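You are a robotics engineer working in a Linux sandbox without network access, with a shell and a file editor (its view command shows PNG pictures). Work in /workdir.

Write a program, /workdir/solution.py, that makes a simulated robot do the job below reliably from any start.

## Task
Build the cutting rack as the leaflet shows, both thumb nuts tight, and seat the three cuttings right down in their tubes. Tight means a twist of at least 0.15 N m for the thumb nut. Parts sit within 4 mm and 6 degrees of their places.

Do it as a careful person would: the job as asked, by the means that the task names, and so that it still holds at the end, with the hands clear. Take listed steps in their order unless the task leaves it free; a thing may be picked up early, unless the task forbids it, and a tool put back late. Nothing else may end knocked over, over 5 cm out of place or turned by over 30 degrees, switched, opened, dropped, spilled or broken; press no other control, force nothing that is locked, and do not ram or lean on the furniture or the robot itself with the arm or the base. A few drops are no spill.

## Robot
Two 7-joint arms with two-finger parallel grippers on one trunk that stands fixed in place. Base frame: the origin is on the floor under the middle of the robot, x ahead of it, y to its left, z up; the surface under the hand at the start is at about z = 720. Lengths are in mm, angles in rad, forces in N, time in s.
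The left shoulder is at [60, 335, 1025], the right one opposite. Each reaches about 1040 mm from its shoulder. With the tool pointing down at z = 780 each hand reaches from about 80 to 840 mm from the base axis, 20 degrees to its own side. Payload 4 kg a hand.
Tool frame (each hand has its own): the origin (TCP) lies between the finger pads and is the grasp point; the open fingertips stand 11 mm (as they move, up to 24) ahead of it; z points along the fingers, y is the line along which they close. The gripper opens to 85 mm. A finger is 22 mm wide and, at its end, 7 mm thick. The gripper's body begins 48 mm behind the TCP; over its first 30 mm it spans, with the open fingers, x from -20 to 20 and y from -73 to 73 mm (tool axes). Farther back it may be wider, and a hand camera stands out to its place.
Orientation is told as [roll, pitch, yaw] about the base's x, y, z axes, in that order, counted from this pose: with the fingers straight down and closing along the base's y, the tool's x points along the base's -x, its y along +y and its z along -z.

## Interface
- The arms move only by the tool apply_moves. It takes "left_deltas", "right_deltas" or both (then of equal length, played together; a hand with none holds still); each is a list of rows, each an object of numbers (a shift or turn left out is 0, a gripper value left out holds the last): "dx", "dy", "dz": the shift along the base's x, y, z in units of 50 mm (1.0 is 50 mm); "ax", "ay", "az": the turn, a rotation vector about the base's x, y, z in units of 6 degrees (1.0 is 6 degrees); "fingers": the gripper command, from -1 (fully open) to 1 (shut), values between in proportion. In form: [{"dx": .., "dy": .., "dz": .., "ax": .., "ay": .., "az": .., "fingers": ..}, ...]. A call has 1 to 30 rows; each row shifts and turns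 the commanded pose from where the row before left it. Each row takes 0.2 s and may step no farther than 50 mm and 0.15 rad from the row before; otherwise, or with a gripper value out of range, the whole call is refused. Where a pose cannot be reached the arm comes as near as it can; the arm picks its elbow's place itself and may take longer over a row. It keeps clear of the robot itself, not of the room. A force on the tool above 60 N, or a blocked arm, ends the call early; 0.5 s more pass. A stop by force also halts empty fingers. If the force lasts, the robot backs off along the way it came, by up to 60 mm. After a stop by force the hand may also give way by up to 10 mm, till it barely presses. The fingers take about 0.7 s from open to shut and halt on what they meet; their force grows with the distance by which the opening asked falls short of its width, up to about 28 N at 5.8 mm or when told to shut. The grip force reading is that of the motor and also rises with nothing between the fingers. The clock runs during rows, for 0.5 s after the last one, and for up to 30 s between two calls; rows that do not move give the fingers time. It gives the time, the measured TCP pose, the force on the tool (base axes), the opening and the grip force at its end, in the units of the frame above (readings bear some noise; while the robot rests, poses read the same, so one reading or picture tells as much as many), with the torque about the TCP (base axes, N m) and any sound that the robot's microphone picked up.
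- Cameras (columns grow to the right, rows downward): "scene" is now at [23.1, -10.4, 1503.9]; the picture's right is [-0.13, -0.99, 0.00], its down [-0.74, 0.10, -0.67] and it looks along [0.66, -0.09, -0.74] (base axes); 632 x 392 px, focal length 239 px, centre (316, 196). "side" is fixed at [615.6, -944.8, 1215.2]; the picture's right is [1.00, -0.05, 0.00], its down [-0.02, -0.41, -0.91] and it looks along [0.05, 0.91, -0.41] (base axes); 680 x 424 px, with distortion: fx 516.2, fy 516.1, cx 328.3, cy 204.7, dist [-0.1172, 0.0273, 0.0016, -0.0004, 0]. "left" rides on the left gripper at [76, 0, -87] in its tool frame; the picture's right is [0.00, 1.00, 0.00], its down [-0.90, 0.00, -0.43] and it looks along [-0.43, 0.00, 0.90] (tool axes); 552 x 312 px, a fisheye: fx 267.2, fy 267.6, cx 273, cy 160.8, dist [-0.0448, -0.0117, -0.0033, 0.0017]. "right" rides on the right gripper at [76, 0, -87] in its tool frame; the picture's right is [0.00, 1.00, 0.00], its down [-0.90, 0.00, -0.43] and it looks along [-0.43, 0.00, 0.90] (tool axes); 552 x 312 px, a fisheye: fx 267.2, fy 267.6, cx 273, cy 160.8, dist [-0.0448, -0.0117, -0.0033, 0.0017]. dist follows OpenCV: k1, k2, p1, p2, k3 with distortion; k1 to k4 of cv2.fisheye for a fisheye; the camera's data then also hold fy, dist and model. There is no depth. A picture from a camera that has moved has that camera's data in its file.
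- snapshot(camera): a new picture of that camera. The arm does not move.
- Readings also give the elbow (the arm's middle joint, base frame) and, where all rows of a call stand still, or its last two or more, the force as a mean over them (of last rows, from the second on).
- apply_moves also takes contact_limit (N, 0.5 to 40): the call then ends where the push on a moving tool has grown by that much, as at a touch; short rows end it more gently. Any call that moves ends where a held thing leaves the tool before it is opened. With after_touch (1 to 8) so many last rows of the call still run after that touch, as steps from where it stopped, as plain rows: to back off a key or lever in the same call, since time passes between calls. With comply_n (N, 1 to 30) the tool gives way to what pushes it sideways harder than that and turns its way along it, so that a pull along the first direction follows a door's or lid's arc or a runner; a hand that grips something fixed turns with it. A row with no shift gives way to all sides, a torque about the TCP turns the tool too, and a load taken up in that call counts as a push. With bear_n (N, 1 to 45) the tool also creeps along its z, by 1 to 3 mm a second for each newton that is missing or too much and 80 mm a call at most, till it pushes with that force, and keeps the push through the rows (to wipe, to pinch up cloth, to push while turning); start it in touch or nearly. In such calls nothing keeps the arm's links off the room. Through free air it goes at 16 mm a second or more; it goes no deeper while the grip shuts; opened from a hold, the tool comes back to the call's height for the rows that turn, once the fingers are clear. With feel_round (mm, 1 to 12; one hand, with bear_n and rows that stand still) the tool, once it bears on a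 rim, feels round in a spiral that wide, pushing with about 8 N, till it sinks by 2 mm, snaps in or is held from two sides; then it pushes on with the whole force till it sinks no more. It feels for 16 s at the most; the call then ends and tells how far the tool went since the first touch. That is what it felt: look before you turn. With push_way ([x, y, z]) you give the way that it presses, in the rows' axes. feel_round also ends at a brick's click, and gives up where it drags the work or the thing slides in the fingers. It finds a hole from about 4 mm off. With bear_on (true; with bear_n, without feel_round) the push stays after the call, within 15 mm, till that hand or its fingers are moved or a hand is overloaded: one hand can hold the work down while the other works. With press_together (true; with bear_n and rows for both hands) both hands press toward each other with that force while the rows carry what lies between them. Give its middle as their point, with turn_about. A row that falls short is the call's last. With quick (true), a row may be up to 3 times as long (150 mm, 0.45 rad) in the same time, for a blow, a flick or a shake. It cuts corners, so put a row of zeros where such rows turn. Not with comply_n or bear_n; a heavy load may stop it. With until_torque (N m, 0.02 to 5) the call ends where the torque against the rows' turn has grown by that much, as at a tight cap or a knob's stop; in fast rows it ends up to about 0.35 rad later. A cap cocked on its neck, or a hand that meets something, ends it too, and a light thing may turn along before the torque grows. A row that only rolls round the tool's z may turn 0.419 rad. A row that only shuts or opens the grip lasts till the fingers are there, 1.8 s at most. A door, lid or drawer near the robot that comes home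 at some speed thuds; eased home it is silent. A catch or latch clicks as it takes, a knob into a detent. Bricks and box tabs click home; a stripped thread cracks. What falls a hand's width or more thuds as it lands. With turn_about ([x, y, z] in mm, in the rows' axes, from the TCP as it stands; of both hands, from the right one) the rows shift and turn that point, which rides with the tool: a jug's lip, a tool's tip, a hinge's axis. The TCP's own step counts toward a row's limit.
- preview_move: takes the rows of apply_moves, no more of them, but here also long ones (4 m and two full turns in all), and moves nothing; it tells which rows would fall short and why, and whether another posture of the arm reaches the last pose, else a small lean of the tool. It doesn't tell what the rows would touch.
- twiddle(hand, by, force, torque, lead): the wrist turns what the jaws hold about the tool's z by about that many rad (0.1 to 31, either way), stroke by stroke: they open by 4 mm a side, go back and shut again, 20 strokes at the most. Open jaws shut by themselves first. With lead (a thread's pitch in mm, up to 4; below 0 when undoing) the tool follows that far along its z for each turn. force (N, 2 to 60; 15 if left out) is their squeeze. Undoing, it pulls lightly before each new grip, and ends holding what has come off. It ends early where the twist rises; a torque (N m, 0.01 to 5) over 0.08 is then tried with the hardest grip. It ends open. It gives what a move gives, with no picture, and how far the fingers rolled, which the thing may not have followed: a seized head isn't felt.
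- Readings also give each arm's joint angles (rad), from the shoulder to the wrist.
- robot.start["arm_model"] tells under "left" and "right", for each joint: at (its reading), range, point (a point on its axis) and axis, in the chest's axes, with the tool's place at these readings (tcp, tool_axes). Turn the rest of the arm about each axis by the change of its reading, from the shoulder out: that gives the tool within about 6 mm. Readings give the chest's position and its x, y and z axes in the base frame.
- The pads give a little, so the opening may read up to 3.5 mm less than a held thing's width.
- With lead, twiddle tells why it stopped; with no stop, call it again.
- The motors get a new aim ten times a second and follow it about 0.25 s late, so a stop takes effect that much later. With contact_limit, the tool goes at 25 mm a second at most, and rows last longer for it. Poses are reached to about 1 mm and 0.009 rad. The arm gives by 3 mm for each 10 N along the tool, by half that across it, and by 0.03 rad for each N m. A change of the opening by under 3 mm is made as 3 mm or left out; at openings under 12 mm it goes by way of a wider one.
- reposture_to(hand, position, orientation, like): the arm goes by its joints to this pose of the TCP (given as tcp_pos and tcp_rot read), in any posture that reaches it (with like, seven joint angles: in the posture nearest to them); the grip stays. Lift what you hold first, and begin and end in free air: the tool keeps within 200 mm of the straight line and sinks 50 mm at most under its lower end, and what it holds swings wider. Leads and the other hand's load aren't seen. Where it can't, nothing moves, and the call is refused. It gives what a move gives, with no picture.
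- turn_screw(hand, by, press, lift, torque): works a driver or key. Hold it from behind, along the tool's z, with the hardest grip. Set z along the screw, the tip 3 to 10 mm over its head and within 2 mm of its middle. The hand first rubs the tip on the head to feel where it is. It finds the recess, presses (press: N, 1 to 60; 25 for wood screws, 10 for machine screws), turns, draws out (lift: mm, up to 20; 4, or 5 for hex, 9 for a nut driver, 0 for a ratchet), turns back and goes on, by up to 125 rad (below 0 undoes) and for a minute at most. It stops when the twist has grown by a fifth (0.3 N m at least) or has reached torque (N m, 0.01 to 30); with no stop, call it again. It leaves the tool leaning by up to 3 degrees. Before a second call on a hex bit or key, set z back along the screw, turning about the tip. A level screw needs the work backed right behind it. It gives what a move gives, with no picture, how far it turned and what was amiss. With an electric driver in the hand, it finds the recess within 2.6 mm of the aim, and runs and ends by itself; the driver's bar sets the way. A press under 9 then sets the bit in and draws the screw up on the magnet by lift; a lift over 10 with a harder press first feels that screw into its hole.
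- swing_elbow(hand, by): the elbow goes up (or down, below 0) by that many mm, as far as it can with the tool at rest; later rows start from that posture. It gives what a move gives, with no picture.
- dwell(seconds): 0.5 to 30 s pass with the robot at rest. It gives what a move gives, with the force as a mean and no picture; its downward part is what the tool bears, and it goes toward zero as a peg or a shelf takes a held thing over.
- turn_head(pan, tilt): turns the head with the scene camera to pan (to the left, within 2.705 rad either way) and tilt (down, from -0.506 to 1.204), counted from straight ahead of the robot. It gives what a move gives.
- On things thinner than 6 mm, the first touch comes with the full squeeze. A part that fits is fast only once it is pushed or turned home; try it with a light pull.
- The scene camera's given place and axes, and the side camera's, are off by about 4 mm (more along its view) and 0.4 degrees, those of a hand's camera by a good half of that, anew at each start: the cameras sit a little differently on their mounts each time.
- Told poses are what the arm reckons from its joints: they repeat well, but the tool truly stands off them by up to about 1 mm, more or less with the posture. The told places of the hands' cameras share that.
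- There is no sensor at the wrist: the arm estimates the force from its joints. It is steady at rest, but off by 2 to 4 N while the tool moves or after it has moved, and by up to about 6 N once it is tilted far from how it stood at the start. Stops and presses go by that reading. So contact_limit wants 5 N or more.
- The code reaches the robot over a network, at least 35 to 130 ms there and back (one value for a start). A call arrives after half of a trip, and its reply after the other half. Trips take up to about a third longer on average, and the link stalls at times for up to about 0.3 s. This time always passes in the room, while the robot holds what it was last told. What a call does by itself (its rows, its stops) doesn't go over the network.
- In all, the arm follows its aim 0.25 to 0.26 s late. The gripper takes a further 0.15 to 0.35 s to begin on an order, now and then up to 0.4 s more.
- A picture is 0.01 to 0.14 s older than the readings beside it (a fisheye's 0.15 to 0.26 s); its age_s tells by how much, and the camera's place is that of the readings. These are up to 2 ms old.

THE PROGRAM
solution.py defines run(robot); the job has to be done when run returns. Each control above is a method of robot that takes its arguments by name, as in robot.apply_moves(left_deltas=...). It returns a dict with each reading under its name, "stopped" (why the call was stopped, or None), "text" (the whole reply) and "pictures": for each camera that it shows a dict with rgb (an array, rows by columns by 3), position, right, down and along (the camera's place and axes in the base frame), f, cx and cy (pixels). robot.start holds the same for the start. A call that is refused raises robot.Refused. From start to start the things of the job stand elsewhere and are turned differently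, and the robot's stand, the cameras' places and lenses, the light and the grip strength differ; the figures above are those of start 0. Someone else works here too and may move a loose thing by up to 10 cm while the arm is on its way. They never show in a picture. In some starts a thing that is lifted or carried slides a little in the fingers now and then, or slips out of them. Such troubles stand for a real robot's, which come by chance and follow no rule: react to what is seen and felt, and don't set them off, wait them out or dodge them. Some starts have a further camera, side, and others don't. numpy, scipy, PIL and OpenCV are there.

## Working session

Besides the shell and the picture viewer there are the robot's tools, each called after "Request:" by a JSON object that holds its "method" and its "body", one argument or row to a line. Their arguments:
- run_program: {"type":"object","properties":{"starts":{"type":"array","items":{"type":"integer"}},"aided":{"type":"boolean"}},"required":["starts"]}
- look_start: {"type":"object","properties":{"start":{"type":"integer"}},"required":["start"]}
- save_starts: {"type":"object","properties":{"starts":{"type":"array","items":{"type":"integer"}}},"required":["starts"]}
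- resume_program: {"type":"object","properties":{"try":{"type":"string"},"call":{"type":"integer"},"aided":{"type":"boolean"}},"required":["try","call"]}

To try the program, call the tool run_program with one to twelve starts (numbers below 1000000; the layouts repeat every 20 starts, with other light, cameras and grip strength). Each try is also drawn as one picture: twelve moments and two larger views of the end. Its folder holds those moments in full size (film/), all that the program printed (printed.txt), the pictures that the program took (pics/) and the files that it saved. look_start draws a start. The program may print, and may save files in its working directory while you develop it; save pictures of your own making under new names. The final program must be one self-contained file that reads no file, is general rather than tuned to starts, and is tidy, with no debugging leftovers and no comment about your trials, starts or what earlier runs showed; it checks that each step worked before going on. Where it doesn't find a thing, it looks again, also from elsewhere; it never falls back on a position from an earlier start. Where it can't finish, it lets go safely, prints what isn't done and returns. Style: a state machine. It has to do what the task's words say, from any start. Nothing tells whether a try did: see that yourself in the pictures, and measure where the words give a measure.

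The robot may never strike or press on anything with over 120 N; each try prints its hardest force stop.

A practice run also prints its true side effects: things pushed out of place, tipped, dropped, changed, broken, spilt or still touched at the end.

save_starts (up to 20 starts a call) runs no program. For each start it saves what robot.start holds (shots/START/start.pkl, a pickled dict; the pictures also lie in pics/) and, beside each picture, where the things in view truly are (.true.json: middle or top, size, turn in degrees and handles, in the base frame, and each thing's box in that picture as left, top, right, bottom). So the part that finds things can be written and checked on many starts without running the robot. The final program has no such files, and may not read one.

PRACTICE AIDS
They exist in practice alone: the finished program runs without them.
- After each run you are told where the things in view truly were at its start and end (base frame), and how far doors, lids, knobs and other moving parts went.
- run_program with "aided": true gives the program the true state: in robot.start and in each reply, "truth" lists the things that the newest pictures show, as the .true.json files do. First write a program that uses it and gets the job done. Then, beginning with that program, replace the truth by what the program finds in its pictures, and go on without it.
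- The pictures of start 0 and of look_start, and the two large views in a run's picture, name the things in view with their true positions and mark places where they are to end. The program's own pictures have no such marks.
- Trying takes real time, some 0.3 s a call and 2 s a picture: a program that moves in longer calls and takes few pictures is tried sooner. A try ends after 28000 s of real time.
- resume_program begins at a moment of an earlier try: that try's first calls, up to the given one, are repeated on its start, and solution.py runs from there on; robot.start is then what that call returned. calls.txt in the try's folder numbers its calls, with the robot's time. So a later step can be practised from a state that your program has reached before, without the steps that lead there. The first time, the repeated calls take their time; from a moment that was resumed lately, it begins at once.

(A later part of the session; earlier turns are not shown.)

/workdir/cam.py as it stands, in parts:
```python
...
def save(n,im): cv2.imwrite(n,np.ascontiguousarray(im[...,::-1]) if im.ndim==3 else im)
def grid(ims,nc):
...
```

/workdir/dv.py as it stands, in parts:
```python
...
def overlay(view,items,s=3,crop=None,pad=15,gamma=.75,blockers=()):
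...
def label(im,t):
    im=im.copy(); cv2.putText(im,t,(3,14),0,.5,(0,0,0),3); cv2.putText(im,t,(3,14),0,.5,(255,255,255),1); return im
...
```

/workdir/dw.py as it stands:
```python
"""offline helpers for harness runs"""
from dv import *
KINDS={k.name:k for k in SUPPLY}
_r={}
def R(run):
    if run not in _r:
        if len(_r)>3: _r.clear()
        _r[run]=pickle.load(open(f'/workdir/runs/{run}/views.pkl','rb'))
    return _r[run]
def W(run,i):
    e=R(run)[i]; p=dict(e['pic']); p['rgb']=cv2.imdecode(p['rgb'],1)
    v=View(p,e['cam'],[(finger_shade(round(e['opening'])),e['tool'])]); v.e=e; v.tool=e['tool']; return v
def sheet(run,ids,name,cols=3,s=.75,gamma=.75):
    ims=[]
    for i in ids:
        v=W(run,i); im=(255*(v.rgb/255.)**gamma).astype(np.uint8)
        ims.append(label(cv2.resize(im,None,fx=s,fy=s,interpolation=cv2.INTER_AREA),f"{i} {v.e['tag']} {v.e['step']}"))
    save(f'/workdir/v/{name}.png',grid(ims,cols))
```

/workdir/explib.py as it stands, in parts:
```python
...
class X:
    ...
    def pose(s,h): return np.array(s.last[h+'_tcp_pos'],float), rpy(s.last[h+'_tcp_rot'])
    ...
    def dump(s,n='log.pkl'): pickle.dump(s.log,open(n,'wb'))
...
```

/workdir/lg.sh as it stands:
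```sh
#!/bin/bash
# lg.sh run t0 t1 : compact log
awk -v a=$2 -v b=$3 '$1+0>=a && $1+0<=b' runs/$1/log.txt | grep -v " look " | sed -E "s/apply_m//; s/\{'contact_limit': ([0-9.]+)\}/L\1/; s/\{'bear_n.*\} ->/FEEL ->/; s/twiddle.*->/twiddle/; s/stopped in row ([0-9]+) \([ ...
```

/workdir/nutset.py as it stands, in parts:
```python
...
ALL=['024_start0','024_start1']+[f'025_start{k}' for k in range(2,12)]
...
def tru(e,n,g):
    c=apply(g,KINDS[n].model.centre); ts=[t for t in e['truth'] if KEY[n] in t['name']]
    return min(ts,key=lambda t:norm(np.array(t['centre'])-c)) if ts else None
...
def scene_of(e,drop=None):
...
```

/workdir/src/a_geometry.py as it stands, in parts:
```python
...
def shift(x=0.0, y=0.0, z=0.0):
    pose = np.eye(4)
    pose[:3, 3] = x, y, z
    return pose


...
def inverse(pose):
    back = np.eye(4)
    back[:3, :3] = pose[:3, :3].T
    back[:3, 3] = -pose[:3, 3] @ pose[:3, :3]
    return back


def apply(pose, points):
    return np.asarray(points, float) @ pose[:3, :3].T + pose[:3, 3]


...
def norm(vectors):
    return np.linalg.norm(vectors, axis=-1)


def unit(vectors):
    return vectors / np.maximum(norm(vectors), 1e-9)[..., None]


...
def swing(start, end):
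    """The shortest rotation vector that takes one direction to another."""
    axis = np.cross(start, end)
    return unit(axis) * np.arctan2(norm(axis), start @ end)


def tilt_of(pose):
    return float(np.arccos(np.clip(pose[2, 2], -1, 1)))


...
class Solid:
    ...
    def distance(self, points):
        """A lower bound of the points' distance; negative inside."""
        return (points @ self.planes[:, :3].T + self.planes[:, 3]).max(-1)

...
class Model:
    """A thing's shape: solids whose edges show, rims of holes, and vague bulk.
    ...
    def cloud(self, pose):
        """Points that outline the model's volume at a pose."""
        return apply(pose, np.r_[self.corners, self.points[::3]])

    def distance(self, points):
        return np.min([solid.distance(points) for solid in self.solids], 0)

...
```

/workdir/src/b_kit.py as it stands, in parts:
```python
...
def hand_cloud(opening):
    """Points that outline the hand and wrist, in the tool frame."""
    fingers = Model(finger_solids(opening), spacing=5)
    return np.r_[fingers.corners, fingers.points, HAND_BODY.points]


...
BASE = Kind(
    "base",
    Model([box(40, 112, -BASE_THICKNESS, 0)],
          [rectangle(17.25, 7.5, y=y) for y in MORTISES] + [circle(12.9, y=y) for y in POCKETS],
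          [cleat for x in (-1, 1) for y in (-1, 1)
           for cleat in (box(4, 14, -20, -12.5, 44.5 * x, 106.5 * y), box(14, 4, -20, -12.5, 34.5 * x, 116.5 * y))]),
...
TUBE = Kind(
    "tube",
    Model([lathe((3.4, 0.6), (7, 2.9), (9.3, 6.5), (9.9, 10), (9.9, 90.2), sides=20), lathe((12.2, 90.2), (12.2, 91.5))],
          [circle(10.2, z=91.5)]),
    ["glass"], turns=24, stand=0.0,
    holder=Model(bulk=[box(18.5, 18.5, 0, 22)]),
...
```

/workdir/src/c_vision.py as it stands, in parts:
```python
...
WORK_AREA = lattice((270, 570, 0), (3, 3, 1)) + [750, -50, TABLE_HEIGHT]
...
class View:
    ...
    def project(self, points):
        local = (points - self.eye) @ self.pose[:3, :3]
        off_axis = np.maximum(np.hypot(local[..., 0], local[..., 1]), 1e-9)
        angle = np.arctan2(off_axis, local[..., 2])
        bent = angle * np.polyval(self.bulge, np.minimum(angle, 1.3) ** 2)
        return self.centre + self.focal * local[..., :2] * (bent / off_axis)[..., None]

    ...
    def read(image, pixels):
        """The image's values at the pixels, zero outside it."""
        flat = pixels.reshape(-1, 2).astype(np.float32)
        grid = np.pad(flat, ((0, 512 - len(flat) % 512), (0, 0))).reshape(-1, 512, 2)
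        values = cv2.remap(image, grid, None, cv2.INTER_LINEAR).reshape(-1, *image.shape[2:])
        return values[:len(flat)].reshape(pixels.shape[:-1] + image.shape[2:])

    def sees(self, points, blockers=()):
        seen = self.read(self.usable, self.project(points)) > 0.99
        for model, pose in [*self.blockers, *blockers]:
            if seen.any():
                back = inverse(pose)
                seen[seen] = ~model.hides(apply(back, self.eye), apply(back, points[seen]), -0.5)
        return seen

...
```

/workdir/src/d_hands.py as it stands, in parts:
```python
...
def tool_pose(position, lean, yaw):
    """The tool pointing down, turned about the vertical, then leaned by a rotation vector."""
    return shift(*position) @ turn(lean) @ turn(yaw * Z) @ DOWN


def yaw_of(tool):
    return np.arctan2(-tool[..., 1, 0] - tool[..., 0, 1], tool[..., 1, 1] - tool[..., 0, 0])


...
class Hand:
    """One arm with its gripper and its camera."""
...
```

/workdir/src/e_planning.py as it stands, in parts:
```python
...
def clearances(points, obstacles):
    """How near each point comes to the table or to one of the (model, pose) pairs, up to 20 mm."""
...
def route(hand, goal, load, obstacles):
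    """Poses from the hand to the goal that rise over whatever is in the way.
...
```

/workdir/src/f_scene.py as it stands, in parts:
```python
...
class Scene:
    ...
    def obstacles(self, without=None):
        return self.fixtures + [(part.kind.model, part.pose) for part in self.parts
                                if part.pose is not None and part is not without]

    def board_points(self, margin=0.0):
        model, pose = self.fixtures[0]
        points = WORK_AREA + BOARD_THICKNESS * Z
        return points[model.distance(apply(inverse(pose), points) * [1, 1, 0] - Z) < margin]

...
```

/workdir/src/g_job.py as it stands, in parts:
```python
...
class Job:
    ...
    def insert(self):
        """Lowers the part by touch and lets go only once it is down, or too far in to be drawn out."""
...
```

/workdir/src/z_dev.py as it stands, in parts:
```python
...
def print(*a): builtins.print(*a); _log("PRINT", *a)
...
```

View /workdir/v/a.png

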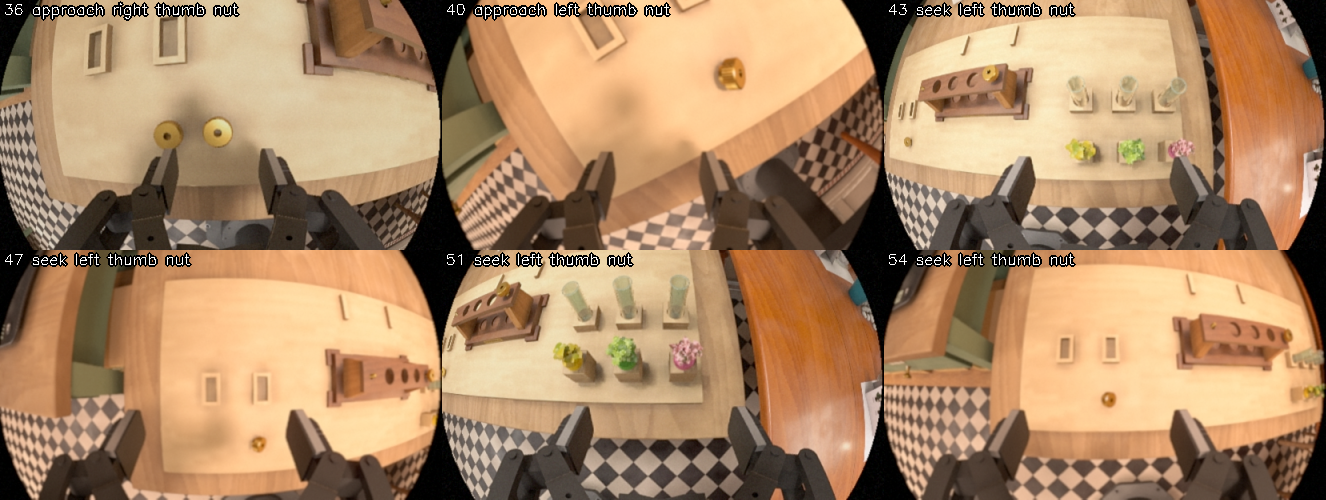

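```bash
cd /workdir; cat > /tmp/a.py <<'EOF'
import sys; sys.path.insert(0,'/workdir')
from nutset import *
r=R('028_start0')
for i in range(77,87):
    e=r[i]; print(i,e['t'],e['tag'],[(t['name'][-4:],t['centre'],t['tilt']) for t in e['truth'] if 'rail' in t['name'] or 'upright' in t['name']])
sheet('028_start0',[77,82,83,84,85,86],'a',cols=3,s=.8)
EOF
python3 /tmp/a.py; grep -n "heard" runs/028_start0/log.txt | cut -c1-150
```

```text
77 810.5 study [('ight', [719.0, 15.0, 783.0], 0), ('ight', [719.0, -165.0, 783.0], 0), ('rail', [719.0, -75.0, 815.0], 180)]
78 822.0 seek [('ight', [719.0, 15.0, 783.0], 0), ('ight', [719.0, -165.0, 783.0], 0), ('rail', [719.0, -75.0, 815.0], 180)]
79 825.2 seek [('ight', [719.0, 15.0, 783.0], 0), ('ight', [719.0, -165.0, 783.0], 0), ('rail', [719.0, -75.0, 815.0], 180)]
80 828.4 seek [('ight', [719.0, 15.0, 783.0], 0), ('ight', [719.0, -165.0, 783.0], 0), ('rail', [719.0, -75.0, 815.0], 180)]
81 837.6 seek [('ight', [719.0, 15.0, 783.0], 0), ('ight', [719.0, -165.0, 783.0], 0), ('rail', [719.0, -75.0, 815.0], 180)]
82 864.1 study [('ight', [719.0, 15.0, 783.0], 0), ('ight', [719.0, -165.0, 783.0], 0), ('rail', [719.0, -75.0, 815.0], 180)]
83 866.5 study [('ight', [719.0, 15.0, 783.0], 0), ('ight', [719.0, -165.0, 783.0], 0), ('rail', [719.0, -75.0, 815.0], 180)]
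84 868.9 study [('ight', [719.0, 15.0, 783.0], 0), ('ight', [719.0, -165.0, 783.0], 0), ('rail', [719.0, -75.0, 815.0], 180)]
85 899.4 approach [('ight', [719.0, 15.0, 783.0], 0), ('ight', [719.0, -165.0, 783.0], 0), ('rail', [719.0, -75.0, 815.0], 180)]
86 920.7 approach [('ight', [796.0, 12.0, 768.0], 83), ('ight', [775.0, -164.0, 775.0], 91), ('rail', [753.0, -71.0, 774.0], 96)]
446: 810.5     r apply_m 8  -> [699.2 -95.6 904.8] f[ 56   0 -83] y-3.14 j7 1.8 w85.2 F [0.8, -3.4, 1.9]  heard: thud
523: 942.9     r apply_m 1  -> [ 681.9 -290.9  845.5] f[ 94  -1 -33] y-3.11 j7 1.2 w52.0 F [0.1, -2.2, 2.5]  heard: thud
```

View /workdir/v/a.png

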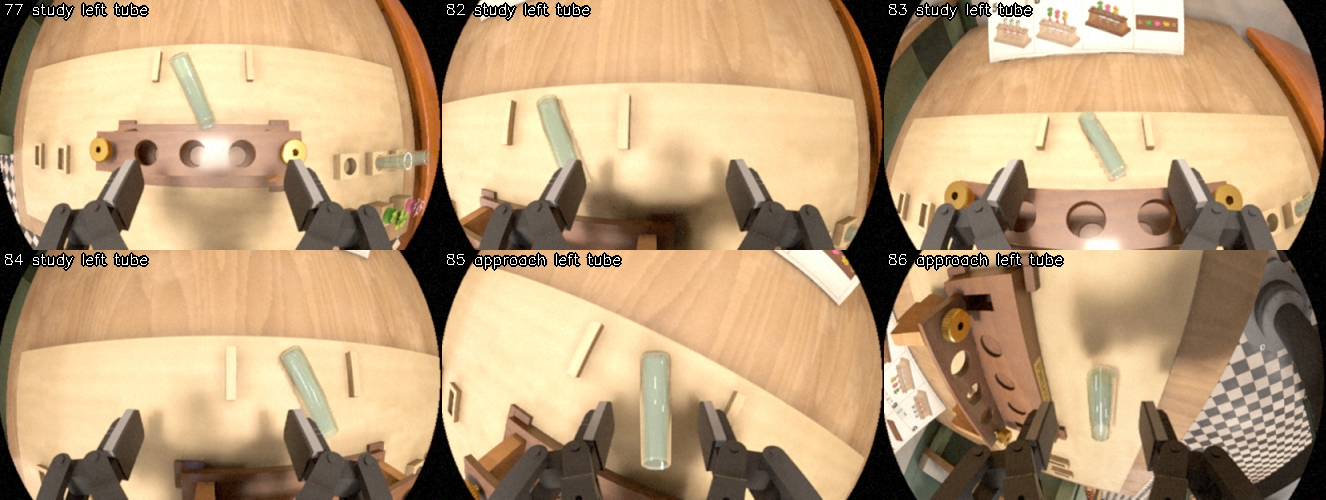

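```bash
cd /workdir; cat > /tmp/a.py <<'EOF'
import sys; sys.path.insert(0,'/workdir')
from nutset import *
r=R('028_start0'); e=r[85]; s=scene_of(e)
for p in s.parts: print(p.kind.name, None if p.pose is None else p.pose[:3,3])
st=pickle.load(open('shots/0/start.pkl','rb'))
class Rb: start=st
h=Hand(Rb,'right')
def T(p,f,y):
    f=unit(np.array(f,float)); return tool_pose(p,swing(-Z,f),y)
pick=T([843.5,-75.7,763.5],[39,17,-91],-2.67); place=T([621.2,-75.7,785.1],[1,-42,-91],1.6)
tube=[p for p in s.parts if p.kind is TUBE][0]
tube.pose=e['fits'][0][2]
h.pose=pick; h.opening=23; h.last_joint=2.9
load=TUBE.model.cloud(inverse(pick)@tube.pose)
path=route(h,place,load,s.obstacles(tube))
obs=s.obstacles(tube)
for p in [pick]+path: print(p[:3,3],np.round(p[:3,2],2),f'{yaw_of(p):.2f}', f'hand {clearances(apply(p,hand_cloud(23)),obs).min():.1f} load {clearances(apply(p,load),obs).min():.1f}')
for z in (785,763): print(clearances(apply(shift(z=z-785)@place,hand_cloud(52)),obs[2:]).min())
v=W('028_start0',85); v2=W('028_start0',83)
save('v/a.png',np.hstack([cv2.resize(v.rgb[100:300,220:320],None,fx=4,fy=4,interpolation=cv2.INTER_CUBIC),overlay(v,[(TUBE.model,tube.pose)],4,(220,100,320,300),gamma=1),cv2.resize(v2.rgb[130:230,230:330],None,fx=8,fy=8,interpolation=cv2.INTER_CUBIC)]))
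EOF
python3 /tmp/a.py
```

```text
upright [720.15  14.33 751.85]
upright [ 720.24 -164.57  752.02]
rail [719.18 -76.55 810.41]
thumb nut [ 718.87 -165.32  823.68]
thumb nut [719.47  15.25 826.74]
tube [ 700.5  -430.37  732.67]
tube [ 701.48 -356.58  732.84]
tube [ 787.18 -104.35  744.3 ]
green cutting [ 613.61 -364.55  779.32]
pink cutting [ 613.06 -429.25  778.38]
yellow cutting [ 614.45 -296.22  779.41]
[843.5 -75.7 763.5] [ 0.39  0.17 -0.91] -2.67 hand 1.4 load -2.3
[843.5 -75.7 799.5] [ 0.39  0.17 -0.91] -2.67 hand 20.0 load 13.5
[832.38 -75.7  800.58] [ 0.37  0.14 -0.92] -2.77 hand 20.0 load 13.8
[821.27 -75.7  801.66] [ 0.35  0.11 -0.93] -2.87 hand 20.0 load 16.6
[810.15 -75.7  802.74] [ 0.34  0.08 -0.94] -2.97 hand 20.0 load 12.1
[799.04 -75.7  857.82] [ 0.32  0.05 -0.95] -3.07 hand 20.0 load 15.9
[787.92 -75.7  858.9 ] [ 0.3   0.02 -0.95] 3.11 hand 20.0 load 16.4
[776.81 -75.7  859.98] [ 0.28 -0.01 -0.96] 3.01 hand 20.0 load 16.3
[765.7  -75.7  861.06] [ 0.26 -0.04 -0.96] 2.91 hand 17.7 load 15.7
[754.58 -75.7  862.14] [ 0.24 -0.07 -0.97] 2.81 hand 16.6 load 15.4
[743.47 -75.7  869.22] [ 0.22 -0.1  -0.97] 2.71 hand 20.0 load 19.1
[732.35 -75.7  870.3 ] [ 0.2  -0.13 -0.97] 2.61 hand 20.0 load 16.1
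[721.24 -75.7  871.38] [ 0.18 -0.16 -0.97] 2.51 hand 20.0 load 17.0
[710.12 -75.7  872.46] [ 0.16 -0.19 -0.97] 2.41 hand 20.0 load 18.0
[699.   -75.7  873.54] [ 0.15 -0.22 -0.97] 2.30 hand 20.0 load 19.1
[687.89 -75.7  868.62] [ 0.13 -0.25 -0.96] 2.20 hand 20.0 load 14.3
[676.78 -75.7  869.7 ] [ 0.11 -0.28 -0.96] 2.10 hand 20.0 load 15.6
[665.66 -75.7  870.78] [ 0.09 -0.31 -0.95] 2.00 hand 20.0 load 18.5
[654.55 -75.7  859.86] [ 0.07 -0.33 -0.94] 1.90 hand 20.0 load 20.0
[643.43 -75.7  824.94] [ 0.05 -0.36 -0.93] 1.80 hand 19.1 load 20.0
[632.32 -75.7  814.02] [ 0.03 -0.39 -0.92] 1.70 hand 18.4 load 20.0
[621.2 -75.7 803.1] [ 0.01 -0.42 -0.91] 1.60 hand 17.5 load 20.0
[621.2 -75.7 785.1] [ 0.01 -0.42 -0.91] 1.60 hand 4.9 load 20.0
4.889230856894073
4.082021388169551
```

View /workdir/v/a.png

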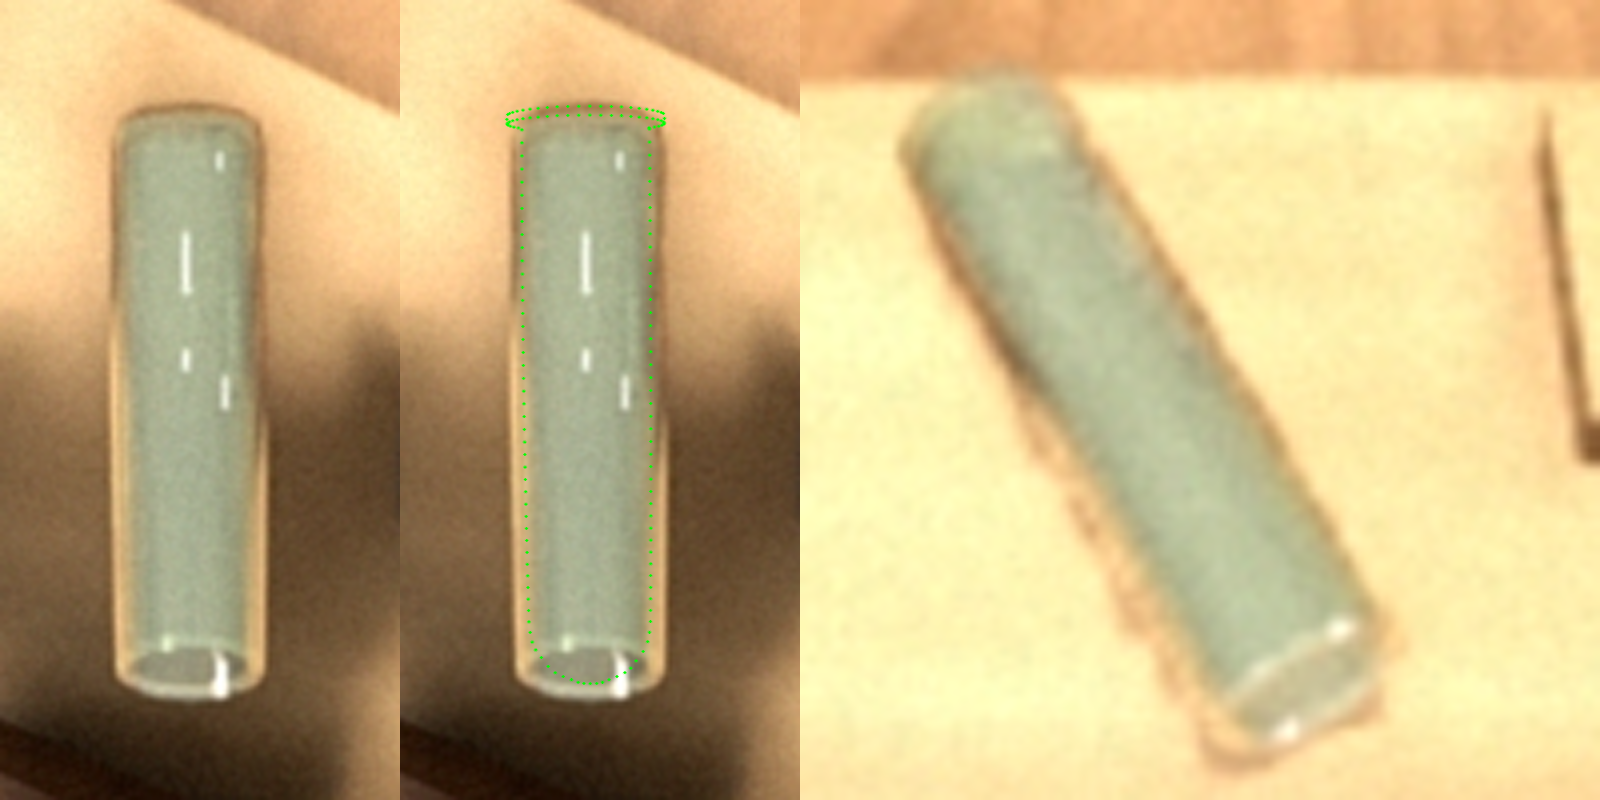

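```bash
cd /workdir; W=150 ./lg.sh 028_start1 126 198 | grep -v fit; python3 - <<'EOF'
import pickle,numpy as np
st=pickle.load(open('shots/0/start.pkl','rb')); m=st['arm_model']['right']
print(m.keys() if isinstance(m,dict) else type(m))
for k,v in m.items(): print(k, v if not isinstance(v,list) or not isinstance(v[0],dict) else '')
for j in m.get('joints',[]): print(j)
EOF
```

```text
 126.0 l 5 -> [688. 17.1 840.3] f[49 -2 -87] y3.13 j7 -0.8 w41.6 F [-0.5, 1.2, -0.4] 
 126.0 VERIFY left upright
 126.0 PLAN_MOVE rail
 126.0 plan right 1.85 [845. -103.9 764.9] [20. 39. -90.] [715.2 -103.9 831. ] [20. 39. -90.] w 42.5 goal [718.7 -74.3 810.8] ruled out [0, 0]
 126.0 APPROACH rail
 131.6 l 22 -> [429.9 378.8 1000.7] f[30 0 -96] y2.60 j7 0.8 w41.6 F [-0.1, 0.3, 0.1] 
 132.9 r 1 -> [430.8 -381.1 999.7] f[29 0 -96] y-2.60 j7 0.8 w70.8 F [3.1, -1.0, -1.2] 
 138.3 r 24 -> [835.9 -120.3 804.3] f[20 39 -90] y-1.52 j7 1.7 w70.8 F [0.1, -0.9, 0.2] 
 138.3 PICK rail
 139.6 r 2 -> [837.4 -118.6 796.6] f[21 39 -90] y-1.53 j7 1.7 w70.8 F [0.4, -1.5, -1.5] 
 142.7 r 13 L7.0 -> [844.8 -104. 765.4] f[20 39 -90] y-1.53 j7 1.6 w70.8 F [1.1, 0.2, 0.4] 
 144.6 r 1 -> [844.8 -104.1 765.5] f[20 39 -90] y-1.53 j7 1.6 w43.2 F [1.1, 0.4, 0.1] 
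 144.6 ALIGN rail
 147.5 r 9 -> [741.6 -104.5 866.7] f[21 39 -90] y-1.53 j7 1.9 w50.0 F [1.8, -0.7, 1.0] 
 148.8 r 1 -> [741.6 -104.5 866.6] f[21 39 -90] y-1.53 j7 1.9 w0.0 F [1.8, -0.7, 0.9] 
 148.8 PRINT rail: dropped by the harness
 148.8 SEEK rail
 150.4 r 1 -> [741.6 -104.5 866.6] f[21 39 -90] y-1.53 j7 1.9 w85.2 F [1.8, -0.7, 1.0] 
 154.8 r 19 -> [588. -323.4 962.8] f[56 1 -83] y-3.14 j7 0.9 w85.2 F [1.7, -0.4, -0.5] 
 158.0 r 13 -> [589.7 -74.4 963.1] f[56 0 -83] y3.14 j7 0.1 w85.2 F [3.6, 0.0, -2.0] 
 162.0 r 17 -> [430.2 -379.6 999.7] f[29 -1 -96] y-2.61 j7 0.9 w85.2 F [1.8, -0.2, 0.3] 
 163.5 l 1 -> [430. 378.8 999.7] f[29 0 -96] y2.60 j7 0.8 w85.2 F [-0.6, 1.5, 0.9] 
 166.9 l 14 -> [589.6 176.8 962.5] f[57 0 -82] y3.14 j7 -0.9 w85.2 F [-0.5, 1.1, 0.3] 
 166.9 search rail 4 22.1s 0.64 [805 -77 749] t2; 0.22 [741 -72 757] t1; 0.18 [725 -98 773] t91; 0.15 [709 -65 814] t15 TRUE [805.0, -78.0, 747.0] err
 166.9 STUDY rail
 192.5 l 14 -> [429.9 380.1 1000.2] f[29 0 -96] y2.60 j7 0.8 w85.2 F [0.1, 0.2, -0.7] 
 197.6 r 21 -> [775.4 -167.1 813.8] f[57 0 -82] y-3.14 j7 -1.3 w85.2 F [1.6, 0.3, -0.2] 
dict_keys(['at', 'range', 'point', 'axis', 'slides', 'tcp', 'tool_axes'])
at [-0.60493, 0.68574, -1.09293, 1.46869, 0.61331, 1.35734, 2.61764]
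range [[-3.05433, 3.05433], [-2.19911, 2.19911], [-3.05433, 3.05433], [0.03491, 2.53073], [-3.05433, 3.05433], [-2.04204, 2.04204], [-3.05433, 3.05433]]
point [[60.0, -330.0, -128.4], [56.9, -334.4, 0.0], [162.9, -415.4, 162.8], [270.5, -486.3, 329.2], [445.1, -379.6, 288.9], [534.7, -327.7, 266.5], [534.8, -327.5, 99.1]]
axis [[0.0, 0.0, 1.0], [0.5687, 0.8226, 0.0], [-0.5208, 0.3601, -0.774], [-0.3037, 0.7692, 0.5622], [-0.8467, -0.4885, 0.2109], [-0.4998, 0.8661, -0.0005], [-0.0011, -0.0001, 1.0]]
slides [False, False, False, False, False, False, False]
tcp [534.9, -327.5, -43.0]
tool_axes [[-1.0, 0.0006, -0.0011], [0.0006, 1.0, 0.0001], [0.0011, 0.0001, -1.0]]
```

```bash
cd /workdir; cat > /tmp/t4.py <<'EOF'
import sys; sys.path.insert(0,'/workdir')
from nutset import *
def ch(v,P,s):
    P=P[v.sees(P,s.obstacles()[1:])]; u=v.project(P); L=v.read(np.log(v.light),u); c=v.read(v.rgb,u); return np.c_[L[:,0]-L[:,1],L[:,2]-L[:,1],c]
for run,ids in (('028_start1',(47,43,54,40)),('025_start2',(2,4)),('025_start7',(2,4)),('025_start5',(2,4)),('025_start8',(2,4)),('028_start0',(2,4,82))):
  for i in ids:
    v=W(run,i); s=scene_of(R(run)[12]); 
    B=ch(v,s.board_points(-.5)[::3]+Z,s); T=WORK_AREA[(WORK_AREA[:,0]>900)&(WORK_AREA[:,0]<960)&(abs(WORK_AREA[:,1]+75)<380)]; T=ch(v,T,s)
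    out=[]
    for lo in range(60,255,20):
        m=(B[:,4]>=lo)&(B[:,4]<lo+20)
        if m.sum()>15: x=np.median(B[m],0); out.append(f"[{m.sum()} {x[2]:.0f},{x[3]:.0f},{x[4]:.0f} {x[0]:.2f} {x[1]:.2f}]")
    print(run[4:],i,v.e['hand'][0],' '.join(out),'table',np.median(T,0) if len(T) else None)
EOF
python3 /tmp/t4.py
```

```text
start1 47 l [224 186,121,71 0.92 -1.01] [452 214,146,90 0.81 -1.00] [1538 249,175,112 0.76 -0.97] [2779 255,200,132 0.53 -0.89] [1280 255,211,144 0.41 -0.83] table [  0.98  -1.08 235.   149.    89.  ]
start1 43 r [245 163,105,70 0.95 -0.79] [163 173,133,91 0.53 -0.77] [436 202,162,114 0.48 -0.76] [1474 227,185,130 0.45 -0.75] [2379 242,206,151 0.35 -0.67] [2060 249,222,167 0.25 -0.61] [20 251,232,180 0.16 -0.54] table [  0.66  -0.85 213.   157.   104.  ]
start1 54 l [167 190,106,66 1.19 -1.01] [457 223,152,94 0.82 -1.03] [1843 252,177,112 0.76 -0.99] [2781 255,200,131 0.53 -0.90] [1528 255,212,145 0.40 -0.82] table [  0.98  -1.09 239.   152.    91.  ]
start1 40 l [48 182,126,77 0.81 -1.00] [177 211,144,89 0.80 -1.00] [315 251,177,112 0.77 -0.97] [725 255,197,131 0.56 -0.89] [114 255,210,141 0.42 -0.85] table None
start2 2 r [41 139,108,70 0.55 -0.82] [79 173,139,93 0.46 -0.82] [167 198,161,112 0.42 -0.77] [553 224,186,132 0.40 -0.76] [1198 244,210,151 0.32 -0.72] [1550 253,230,171 0.21 -0.64] [2358 254,243,190 0.09 -0.54] [945 254,252,205 0.02 -0.45] table [  0.55  -0.83 231.   179.   121.  ]
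start2 4 l [34 143,114,76 0.48 -0.80] [72 173,139,91 0.46 -0.87] [239 203,166,113 0.42 -0.83] [610 226,189,132 0.39 -0.78] [1447 243,210,150 0.32 -0.73] [1911 252,229,170 0.21 -0.65] [2502 253,243,189 0.09 -0.55] [264 253,250,201 0.03 -0.47] table [  0.54  -0.84 231.   180.   122.  ]
start7 2 r [81 145,114,72 0.52 -0.91] [231 180,142,93 0.48 -0.91] [765 211,171,113 0.46 -0.89] [1490 234,192,129 0.42 -0.86] [2278 250,217,151 0.32 -0.78] [2013 255,230,165 0.22 -0.71] table [  0.64  -0.96 217.   162.   102.  ]
start7 4 l [22 152,116,74 0.58 -0.87] [106 183,135,90 0.57 -0.86] [203 217,168,113 0.53 -0.83] [846 239,189,131 0.51 -0.80] [1509 254,213,151 0.38 -0.76] [2034 255,236,171 0.17 -0.69] [2346 255,250,188 0.04 -0.62] [76 255,255,201 0.00 -0.52] table [  0.65  -0.87 250.   185.   123.  ]
start5 2 r [95 172,121,70 0.69 -1.05] [136 190,144,94 0.56 -0.86] [254 203,163,111 0.49 -0.79] [704 234,191,134 0.43 -0.77] [1665 251,210,150 0.38 -0.73] [2346 255,232,170 0.21 -0.68] [1344 255,251,188 0.03 -0.61] [428 255,255,204 0.00 -0.48] table [  0.61  -0.84 215.   162.   109.  ]
start5 4 l [53 146,109,70 0.59 -0.83] [129 180,137,91 0.58 -0.85] [218 206,161,111 0.51 -0.78] [1248 230,187,132 0.45 -0.74] [1725 245,206,149 0.37 -0.71] [2719 253,226,171 0.23 -0.61] [878 254,235,183 0.16 -0.54] table [  0.64  -0.84 238.   177.   119.  ]
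start8 2 r [128 144,110,72 0.56 -0.83] [521 172,137,94 0.49 -0.80] [1761 202,162,111 0.49 -0.80] [3461 229,184,130 0.47 -0.75] [874 244,199,142 0.44 -0.72] table [  0.68  -0.88 188.   137.    89.  ]
start8 4 l [155 145,110,72 0.55 -0.84] [615 174,139,95 0.49 -0.81] [2310 202,162,111 0.47 -0.81] [3666 228,185,130 0.45 -0.76] [124 237,196,140 0.42 -0.72] table [  0.66  -0.89 190.   140.    91.  ]
start0 2 r [87 147,109,69 0.60 -0.86] [255 183,139,92 0.56 -0.86] [655 214,167,113 0.53 -0.84] [1464 240,190,129 0.51 -0.82] [2369 254,213,151 0.38 -0.74] [2011 255,228,165 0.23 -0.69] table [  0.71  -0.91 222.   160.   104.  ]
start0 4 l [135 159,114,72 0.60 -0.94] [388 181,143,92 0.52 -0.92] [1024 212,170,113 0.48 -0.87] [2086 228,189,131 0.41 -0.80] [2858 236,207,149 0.28 -0.72] [452 239,218,162 0.20 -0.65] table [  0.66  -0.94 208.   153.    98.  ]
start0 82 r [41 143,107,71 0.59 -0.84] [90 184,140,92 0.58 -0.88] [324 218,170,113 0.54 -0.87] [586 241,191,129 0.51 -0.84] [526 254,213,149 0.38 -0.77] [916 254,234,171 0.18 -0.68] [219 255,244,182 0.09 -0.64] table [  0.69  -0.9  228.   166.   109.  ]
```

```bash
cd /workdir; cat > /tmp/a.py <<'EOF'
import sys; sys.path.insert(0,'/workdir')
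from nutset import *
ims=[]
for run,i in [('028_start0',k) for k in (77,84,86,69,70,71,87,91)]+[('028_start1',k) for k in (124,125,126,127,75,76,77,91)]:
    v=W(run,i); e=v.e
    ts=[t for t in e['truth'] if 'rooting' in t['name']]
    t=min(ts,key=lambda t:norm(np.array(t['centre'])-e['tool'][:3,3]))
    c=np.array(t['centre'],float); u=v.project(c); r=int(60*267/norm(c-v.eye))+4
    im=cv2.warpAffine(v.rgb,np.array([[160/r,0,160-u[0]*160/r],[0,160/r,160-u[1]*160/r]]),(320,320),flags=cv2.INTER_CUBIC)
    ims.append(label(im,f"{run[-1]}:{i} t{t['tilt']}"))
save('v/a.png',grid(ims,4))
EOF
python3 /tmp/a.py; cat /tmp/cf.py | head -30
```

```text
import sys; sys.path.insert(0,'/workdir')
from nutset import *
def feat(v):
    log=np.log(v.light); places=WORK_AREA[::17]; s=v.read(log,v.project(places[v.sees(places)]))
    log=log-np.median(s[s[:,1]>=np.percentile(s[:,1],70)],0)
    return np.dstack([log[...,0]-log[...,1],log[...,2]-log[...,1],log[...,1]])
def at(v,f,c,r=6):
    P=np.array(c,float)+lattice((r,r,0),(2,2,1)); P=P[v.sees(P)]
    return np.median(v.read(f,v.project(P)),0) if len(P)>10 else None
if __name__=='__main__':
  for run,ids,c in (('025_start11',range(11,26),(705,168,760)),('025_start6',range(11,23),(743,77,748)),('025_start5',range(11,15),None)):
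    for i in ids:
        v=W(run,i); f=feat(v)
        if c is None: c=[t for t in v.e['truth'] if 'upright' in t['name'] and t['tilt']>20][0]['centre']; c=np.add(c,[0,0,7])
        a=at(v,f,c)
        if a is not None: print(run[4:],i,'oak',a,'table',at(v,f,(910,c[1],720)),'board',at(v,f,(800,200,732)),'base',at(v,f,(745,-30,752),4))
```

View /workdir/v/a.png

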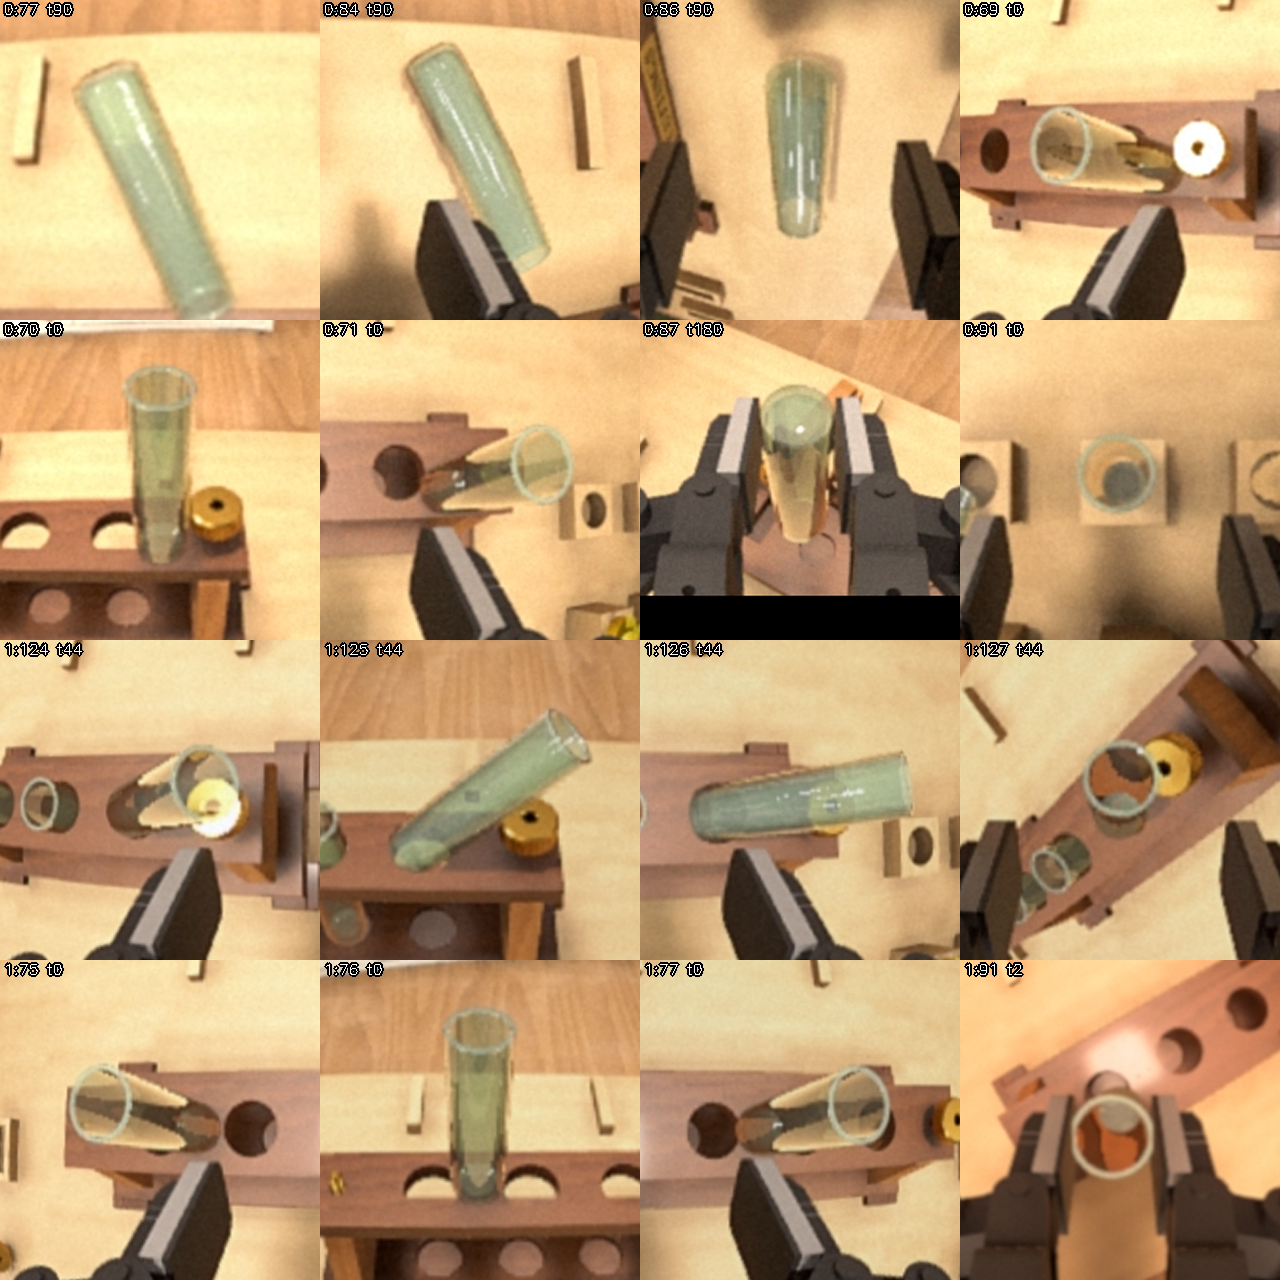

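```bash
cd /workdir; cat > colset.py <<'EOF'
from nutset import *
def feat(v,s):
    log=np.log(v.light); board=s.board_points(-.5)[::3]
    samples=v.read(log,v.project(board[v.sees(board+Z,s.obstacles()[1:])]))
    if len(samples)<50: return None
    mid=samples[np.argsort(abs(samples[:,0]+0.5))[:len(samples)//8+1]]
    log=log-np.median(mid-mid[:,2:],0)-np.percentile(samples[:,2],85)
    return np.dstack([log[...,0]-log[...,1],log[...,2]-log[...,1],log[...,1]])
rng=np.random.default_rng(0)
def body(kind,n=400):
    m=kind.model; P=rng.uniform(m.low,m.high,(6000,3)); return P[m.distance(P)<-2.2][:n]
if __name__=='__main__':
  D={}
  def add(k,x): D.setdefault(k,[]).append(x)
  for run in ALL+['028_start0','028_start1']:
    r=R(run); first=next(i for i,e in enumerate(r) if e['tag']=='read_leaflet')
    for i,e in enumerate(r):
        if e['tag'] not in('survey','seek','study','inspect','approach','verify'): continue
        if run=='028_start0' and i>85: continue
        s=scene_of(r[max(i,first)]); v=W(run,i)
        # keep parts whose pose agrees with the truth
        for p in s.parts:
            if p.pose is None: continue
            t=tru(e,p.kind.name,p.pose); p.ok=t is not None and norm(apply(p.pose,p.kind.model.centre)-t['centre'])<(8 if 'cutting' in p.kind.name else 4)
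        f=feat(v,s)
        if f is None: continue
        def take(name,P,bl,n):
            P=P[v.sees(P,bl)]
            if len(P): P=P[rng.permutation(len(P))[:n]]; add(name,v.read(f,v.project(P)))
        ob=s.obstacles()
        take('board',s.board_points(-.5)[::11]+Z,ob[1:],200)
        T=WORK_AREA[(WORK_AREA[:,0]>900)&(WORK_AREA[:,0]<990)&(abs(WORK_AREA[:,1]+75)<380)][::7]; take('table',T,ob[1:],100)
        take('base',apply(s.base,body(BASE)),ob[2:],60)
        for p in s.parts:
            if p.pose is None or not p.ok: continue
            P=body(p.kind); W_=apply(p.pose,P); bl=s.obstacles(p)[1:]
            if p.kind is TUBE:
                side=abs(unit(W_.mean(0)-v.eye)@p.pose[:3,2])<.8
                take('tube' if side else 'tube end-on',W_,bl,60); 
                if tilt_of(p.pose)>.6: take('tube lying',W_,bl,200)
            elif 'cutting' in p.kind.name:
                take(p.kind.name+' leaf',W_[P[:,2]>20],bl,40); take(p.kind.name+' collar',W_[(P[:,2]<11)&(P[:,2]>0)],bl+[(Model(bulk=p.kind.model.shape[2]),p.pose)],20)
            else: take(p.kind.name+(' lying' if tilt_of(p.pose)>.6 else ''),W_,bl,50)
  D={k:np.concatenate(x) for k,x in D.items()}; pickle.dump(D,open('/tmp/col.pkl','wb'))
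  for k,x in D.items(): print(f'{k:24s}',len(x),np.percentile(x,10,0),np.median(x,0),np.percentile(x,90,0))
EOF
time python3 colset.py
```

```text
board                    111400 [-0.31 -0.03 -0.84] [-0.08  0.06 -0.31] [ 0.02  0.17 -0.09]
table                    53170 [ 0.12 -0.16 -1.33] [ 0.18 -0.09 -0.89] [ 0.24 -0.02 -0.67]
base                     32705 [ 0.12 -0.02 -2.96] [ 0.33  0.17 -1.57] [ 0.49  0.37 -1.07]
upright                  41400 [ 0.25 -0.59 -3.13] [ 0.58 -0.38 -2.18] [ 0.73  0.01 -0.97]
rail                     24675 [ 0.1  -0.06 -3.04] [ 0.4   0.08 -1.72] [ 0.53  0.3  -1.2 ]
thumb nut                36659 [-0.42 -1.07 -2.4 ] [ 0.17 -0.75 -1.12] [0.42 0.63 0.05]
tube end-on              22097 [-0.37 -0.15 -1.88] [-0.15  0.01 -1.12] [ 0.05  0.37 -0.61]
green cutting leaf       9689 [-0.85 -1.3  -2.72] [-0.72 -0.95 -1.34] [-0.39 -0.44 -0.56]
pink cutting leaf        8703 [ 0.21  0.27 -2.86] [ 0.52  0.59 -1.85] [ 0.75  0.72 -0.94]
pink cutting collar      3373 [ 0.75  0.57 -3.19] [ 1.27  1.13 -2.55] [ 1.41  1.29 -2.06]
yellow cutting leaf      8620 [-0.39 -1.82 -2.38] [-0.16 -1.24 -1.25] [-0.   -0.33 -0.52]
tube                     37149 [-0.44 -0.03 -1.81] [-0.33  0.11 -1.23] [-0.15  0.26 -0.85]
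green cutting collar     3209 [-1.52 -1.43 -2.5 ] [-1.34 -1.2  -1.94] [-0.97 -0.83 -1.49]
yellow cutting collar    4293 [-0.03 -2.39 -2.06] [ 0.12 -1.9  -1.39] [ 0.22 -1.33 -0.8 ]
upright lying            50 [ 0.26 -0.35 -0.87] [ 0.3  -0.26 -0.76] [ 0.34 -0.14 -0.63]
thumb nut lying          250 [-0.51 -1.38 -1.99] [-0.03 -0.56 -0.64] [0.57 0.56 0.2 ]
tube lying               800 [-0.65  0.29 -0.86] [-0.62  0.39 -0.65] [-0.56  0.47 -0.43]
real	1m11.385s
user	2m16.738s
sys	0m2.655s
```

```bash
cd /workdir; cat > /tmp/em.py <<'EOF'
import pickle,numpy as np
np.set_printoptions(precision=2,suppress=True,linewidth=170)
D=pickle.load(open('/tmp/col.pkl','rb'))
def em(x,init,out=.05):
    mu=np.array(init,float); sd=np.tile([.12,.15,.5],(len(mu),1)); w=np.ones(len(mu))/len(mu)
    for _ in range(40):
        p=w*np.exp(-.5*(((x[:,None]-mu)/sd)**2).sum(2))/sd.prod(1)/15.75; r=p/(p.sum(1,keepdims=True)+out)
        n=r.sum(0); mu=r.T@x/n[:,None]; sd=np.sqrt(np.einsum('nk,nkd->kd',r,(x[:,None]-mu)**2)/n[:,None]); w=n/len(x)
    return list(zip(w,mu,sd))
for k,x,init in (('board',D['board'],[(0,0,-.6),(-.2,.12,-.15)]),('table',D['table'],[(.18,-.09,-.9)]),('dark',np.r_[D['base'],D['rail']],[(.4,.05,-1.8),(.2,.3,-1.2)]),
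  ('oak',D['upright'],[(.6,-.4,-2.2),(.35,-.3,-.8)]),('nut',D['thumb nut'],[(.2,-.8,-1.2),(-.4,.6,0),(-.15,-.5,-.2)]),('glass',np.r_[D['tube'],D['tube lying']],[(-.33,.1,-1.2),(-.6,.4,-.6)]),
  *[(k,D[k],[np.median(D[k],0)]) for k in D if 'cutting' in k]):
    for w,m,s in em(x,init): print(f'{k:24s} {w:.2f}',m,s)
EOF
python3 /tmp/em.py
```

```text
board                    0.43 [-0.02  0.01 -0.52] [0.04 0.04 0.27]
board                    0.49 [-0.2   0.11 -0.2 ] [0.1  0.06 0.11]
table                    0.96 [ 0.18 -0.09 -0.95] [0.05 0.05 0.24]
dark                     0.51 [ 0.43  0.05 -1.94] [0.07 0.09 0.52]
dark                     0.30 [ 0.23  0.25 -1.36] [0.08 0.08 0.28]
oak                      0.70 [ 0.61 -0.44 -2.33] [0.09 0.13 0.47]
oak                      0.14 [ 0.27 -0.08 -1.02] [0.08 0.14 0.37]
nut                      0.28 [ 0.29 -0.93 -1.73] [0.06 0.13 0.35]
nut                      0.14 [-0.42  0.68  0.05] [0.08 0.13 0.19]
nut                      0.22 [ 0.14 -0.84 -0.87] [0.06 0.17 0.27]
glass                    0.86 [-0.33  0.11 -1.22] [0.09 0.11 0.29]
glass                    0.02 [-0.62  0.39 -0.66] [0.02 0.06 0.15]
green cutting leaf       0.71 [-0.74 -1.03 -1.32] [0.08 0.22 0.65]
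pink cutting leaf        0.73 [ 0.53  0.59 -1.87] [0.14 0.11 0.59]
pink cutting collar      0.72 [ 1.3   1.16 -2.66] [0.1  0.12 0.32]
yellow cutting leaf      0.68 [-0.18 -1.29 -1.31] [0.11 0.41 0.61]
green cutting collar     0.81 [-1.35 -1.2  -1.95] [0.16 0.19 0.32]
yellow cutting collar    0.82 [ 0.12 -1.94 -1.4 ] [0.07 0.34 0.4 ]
```

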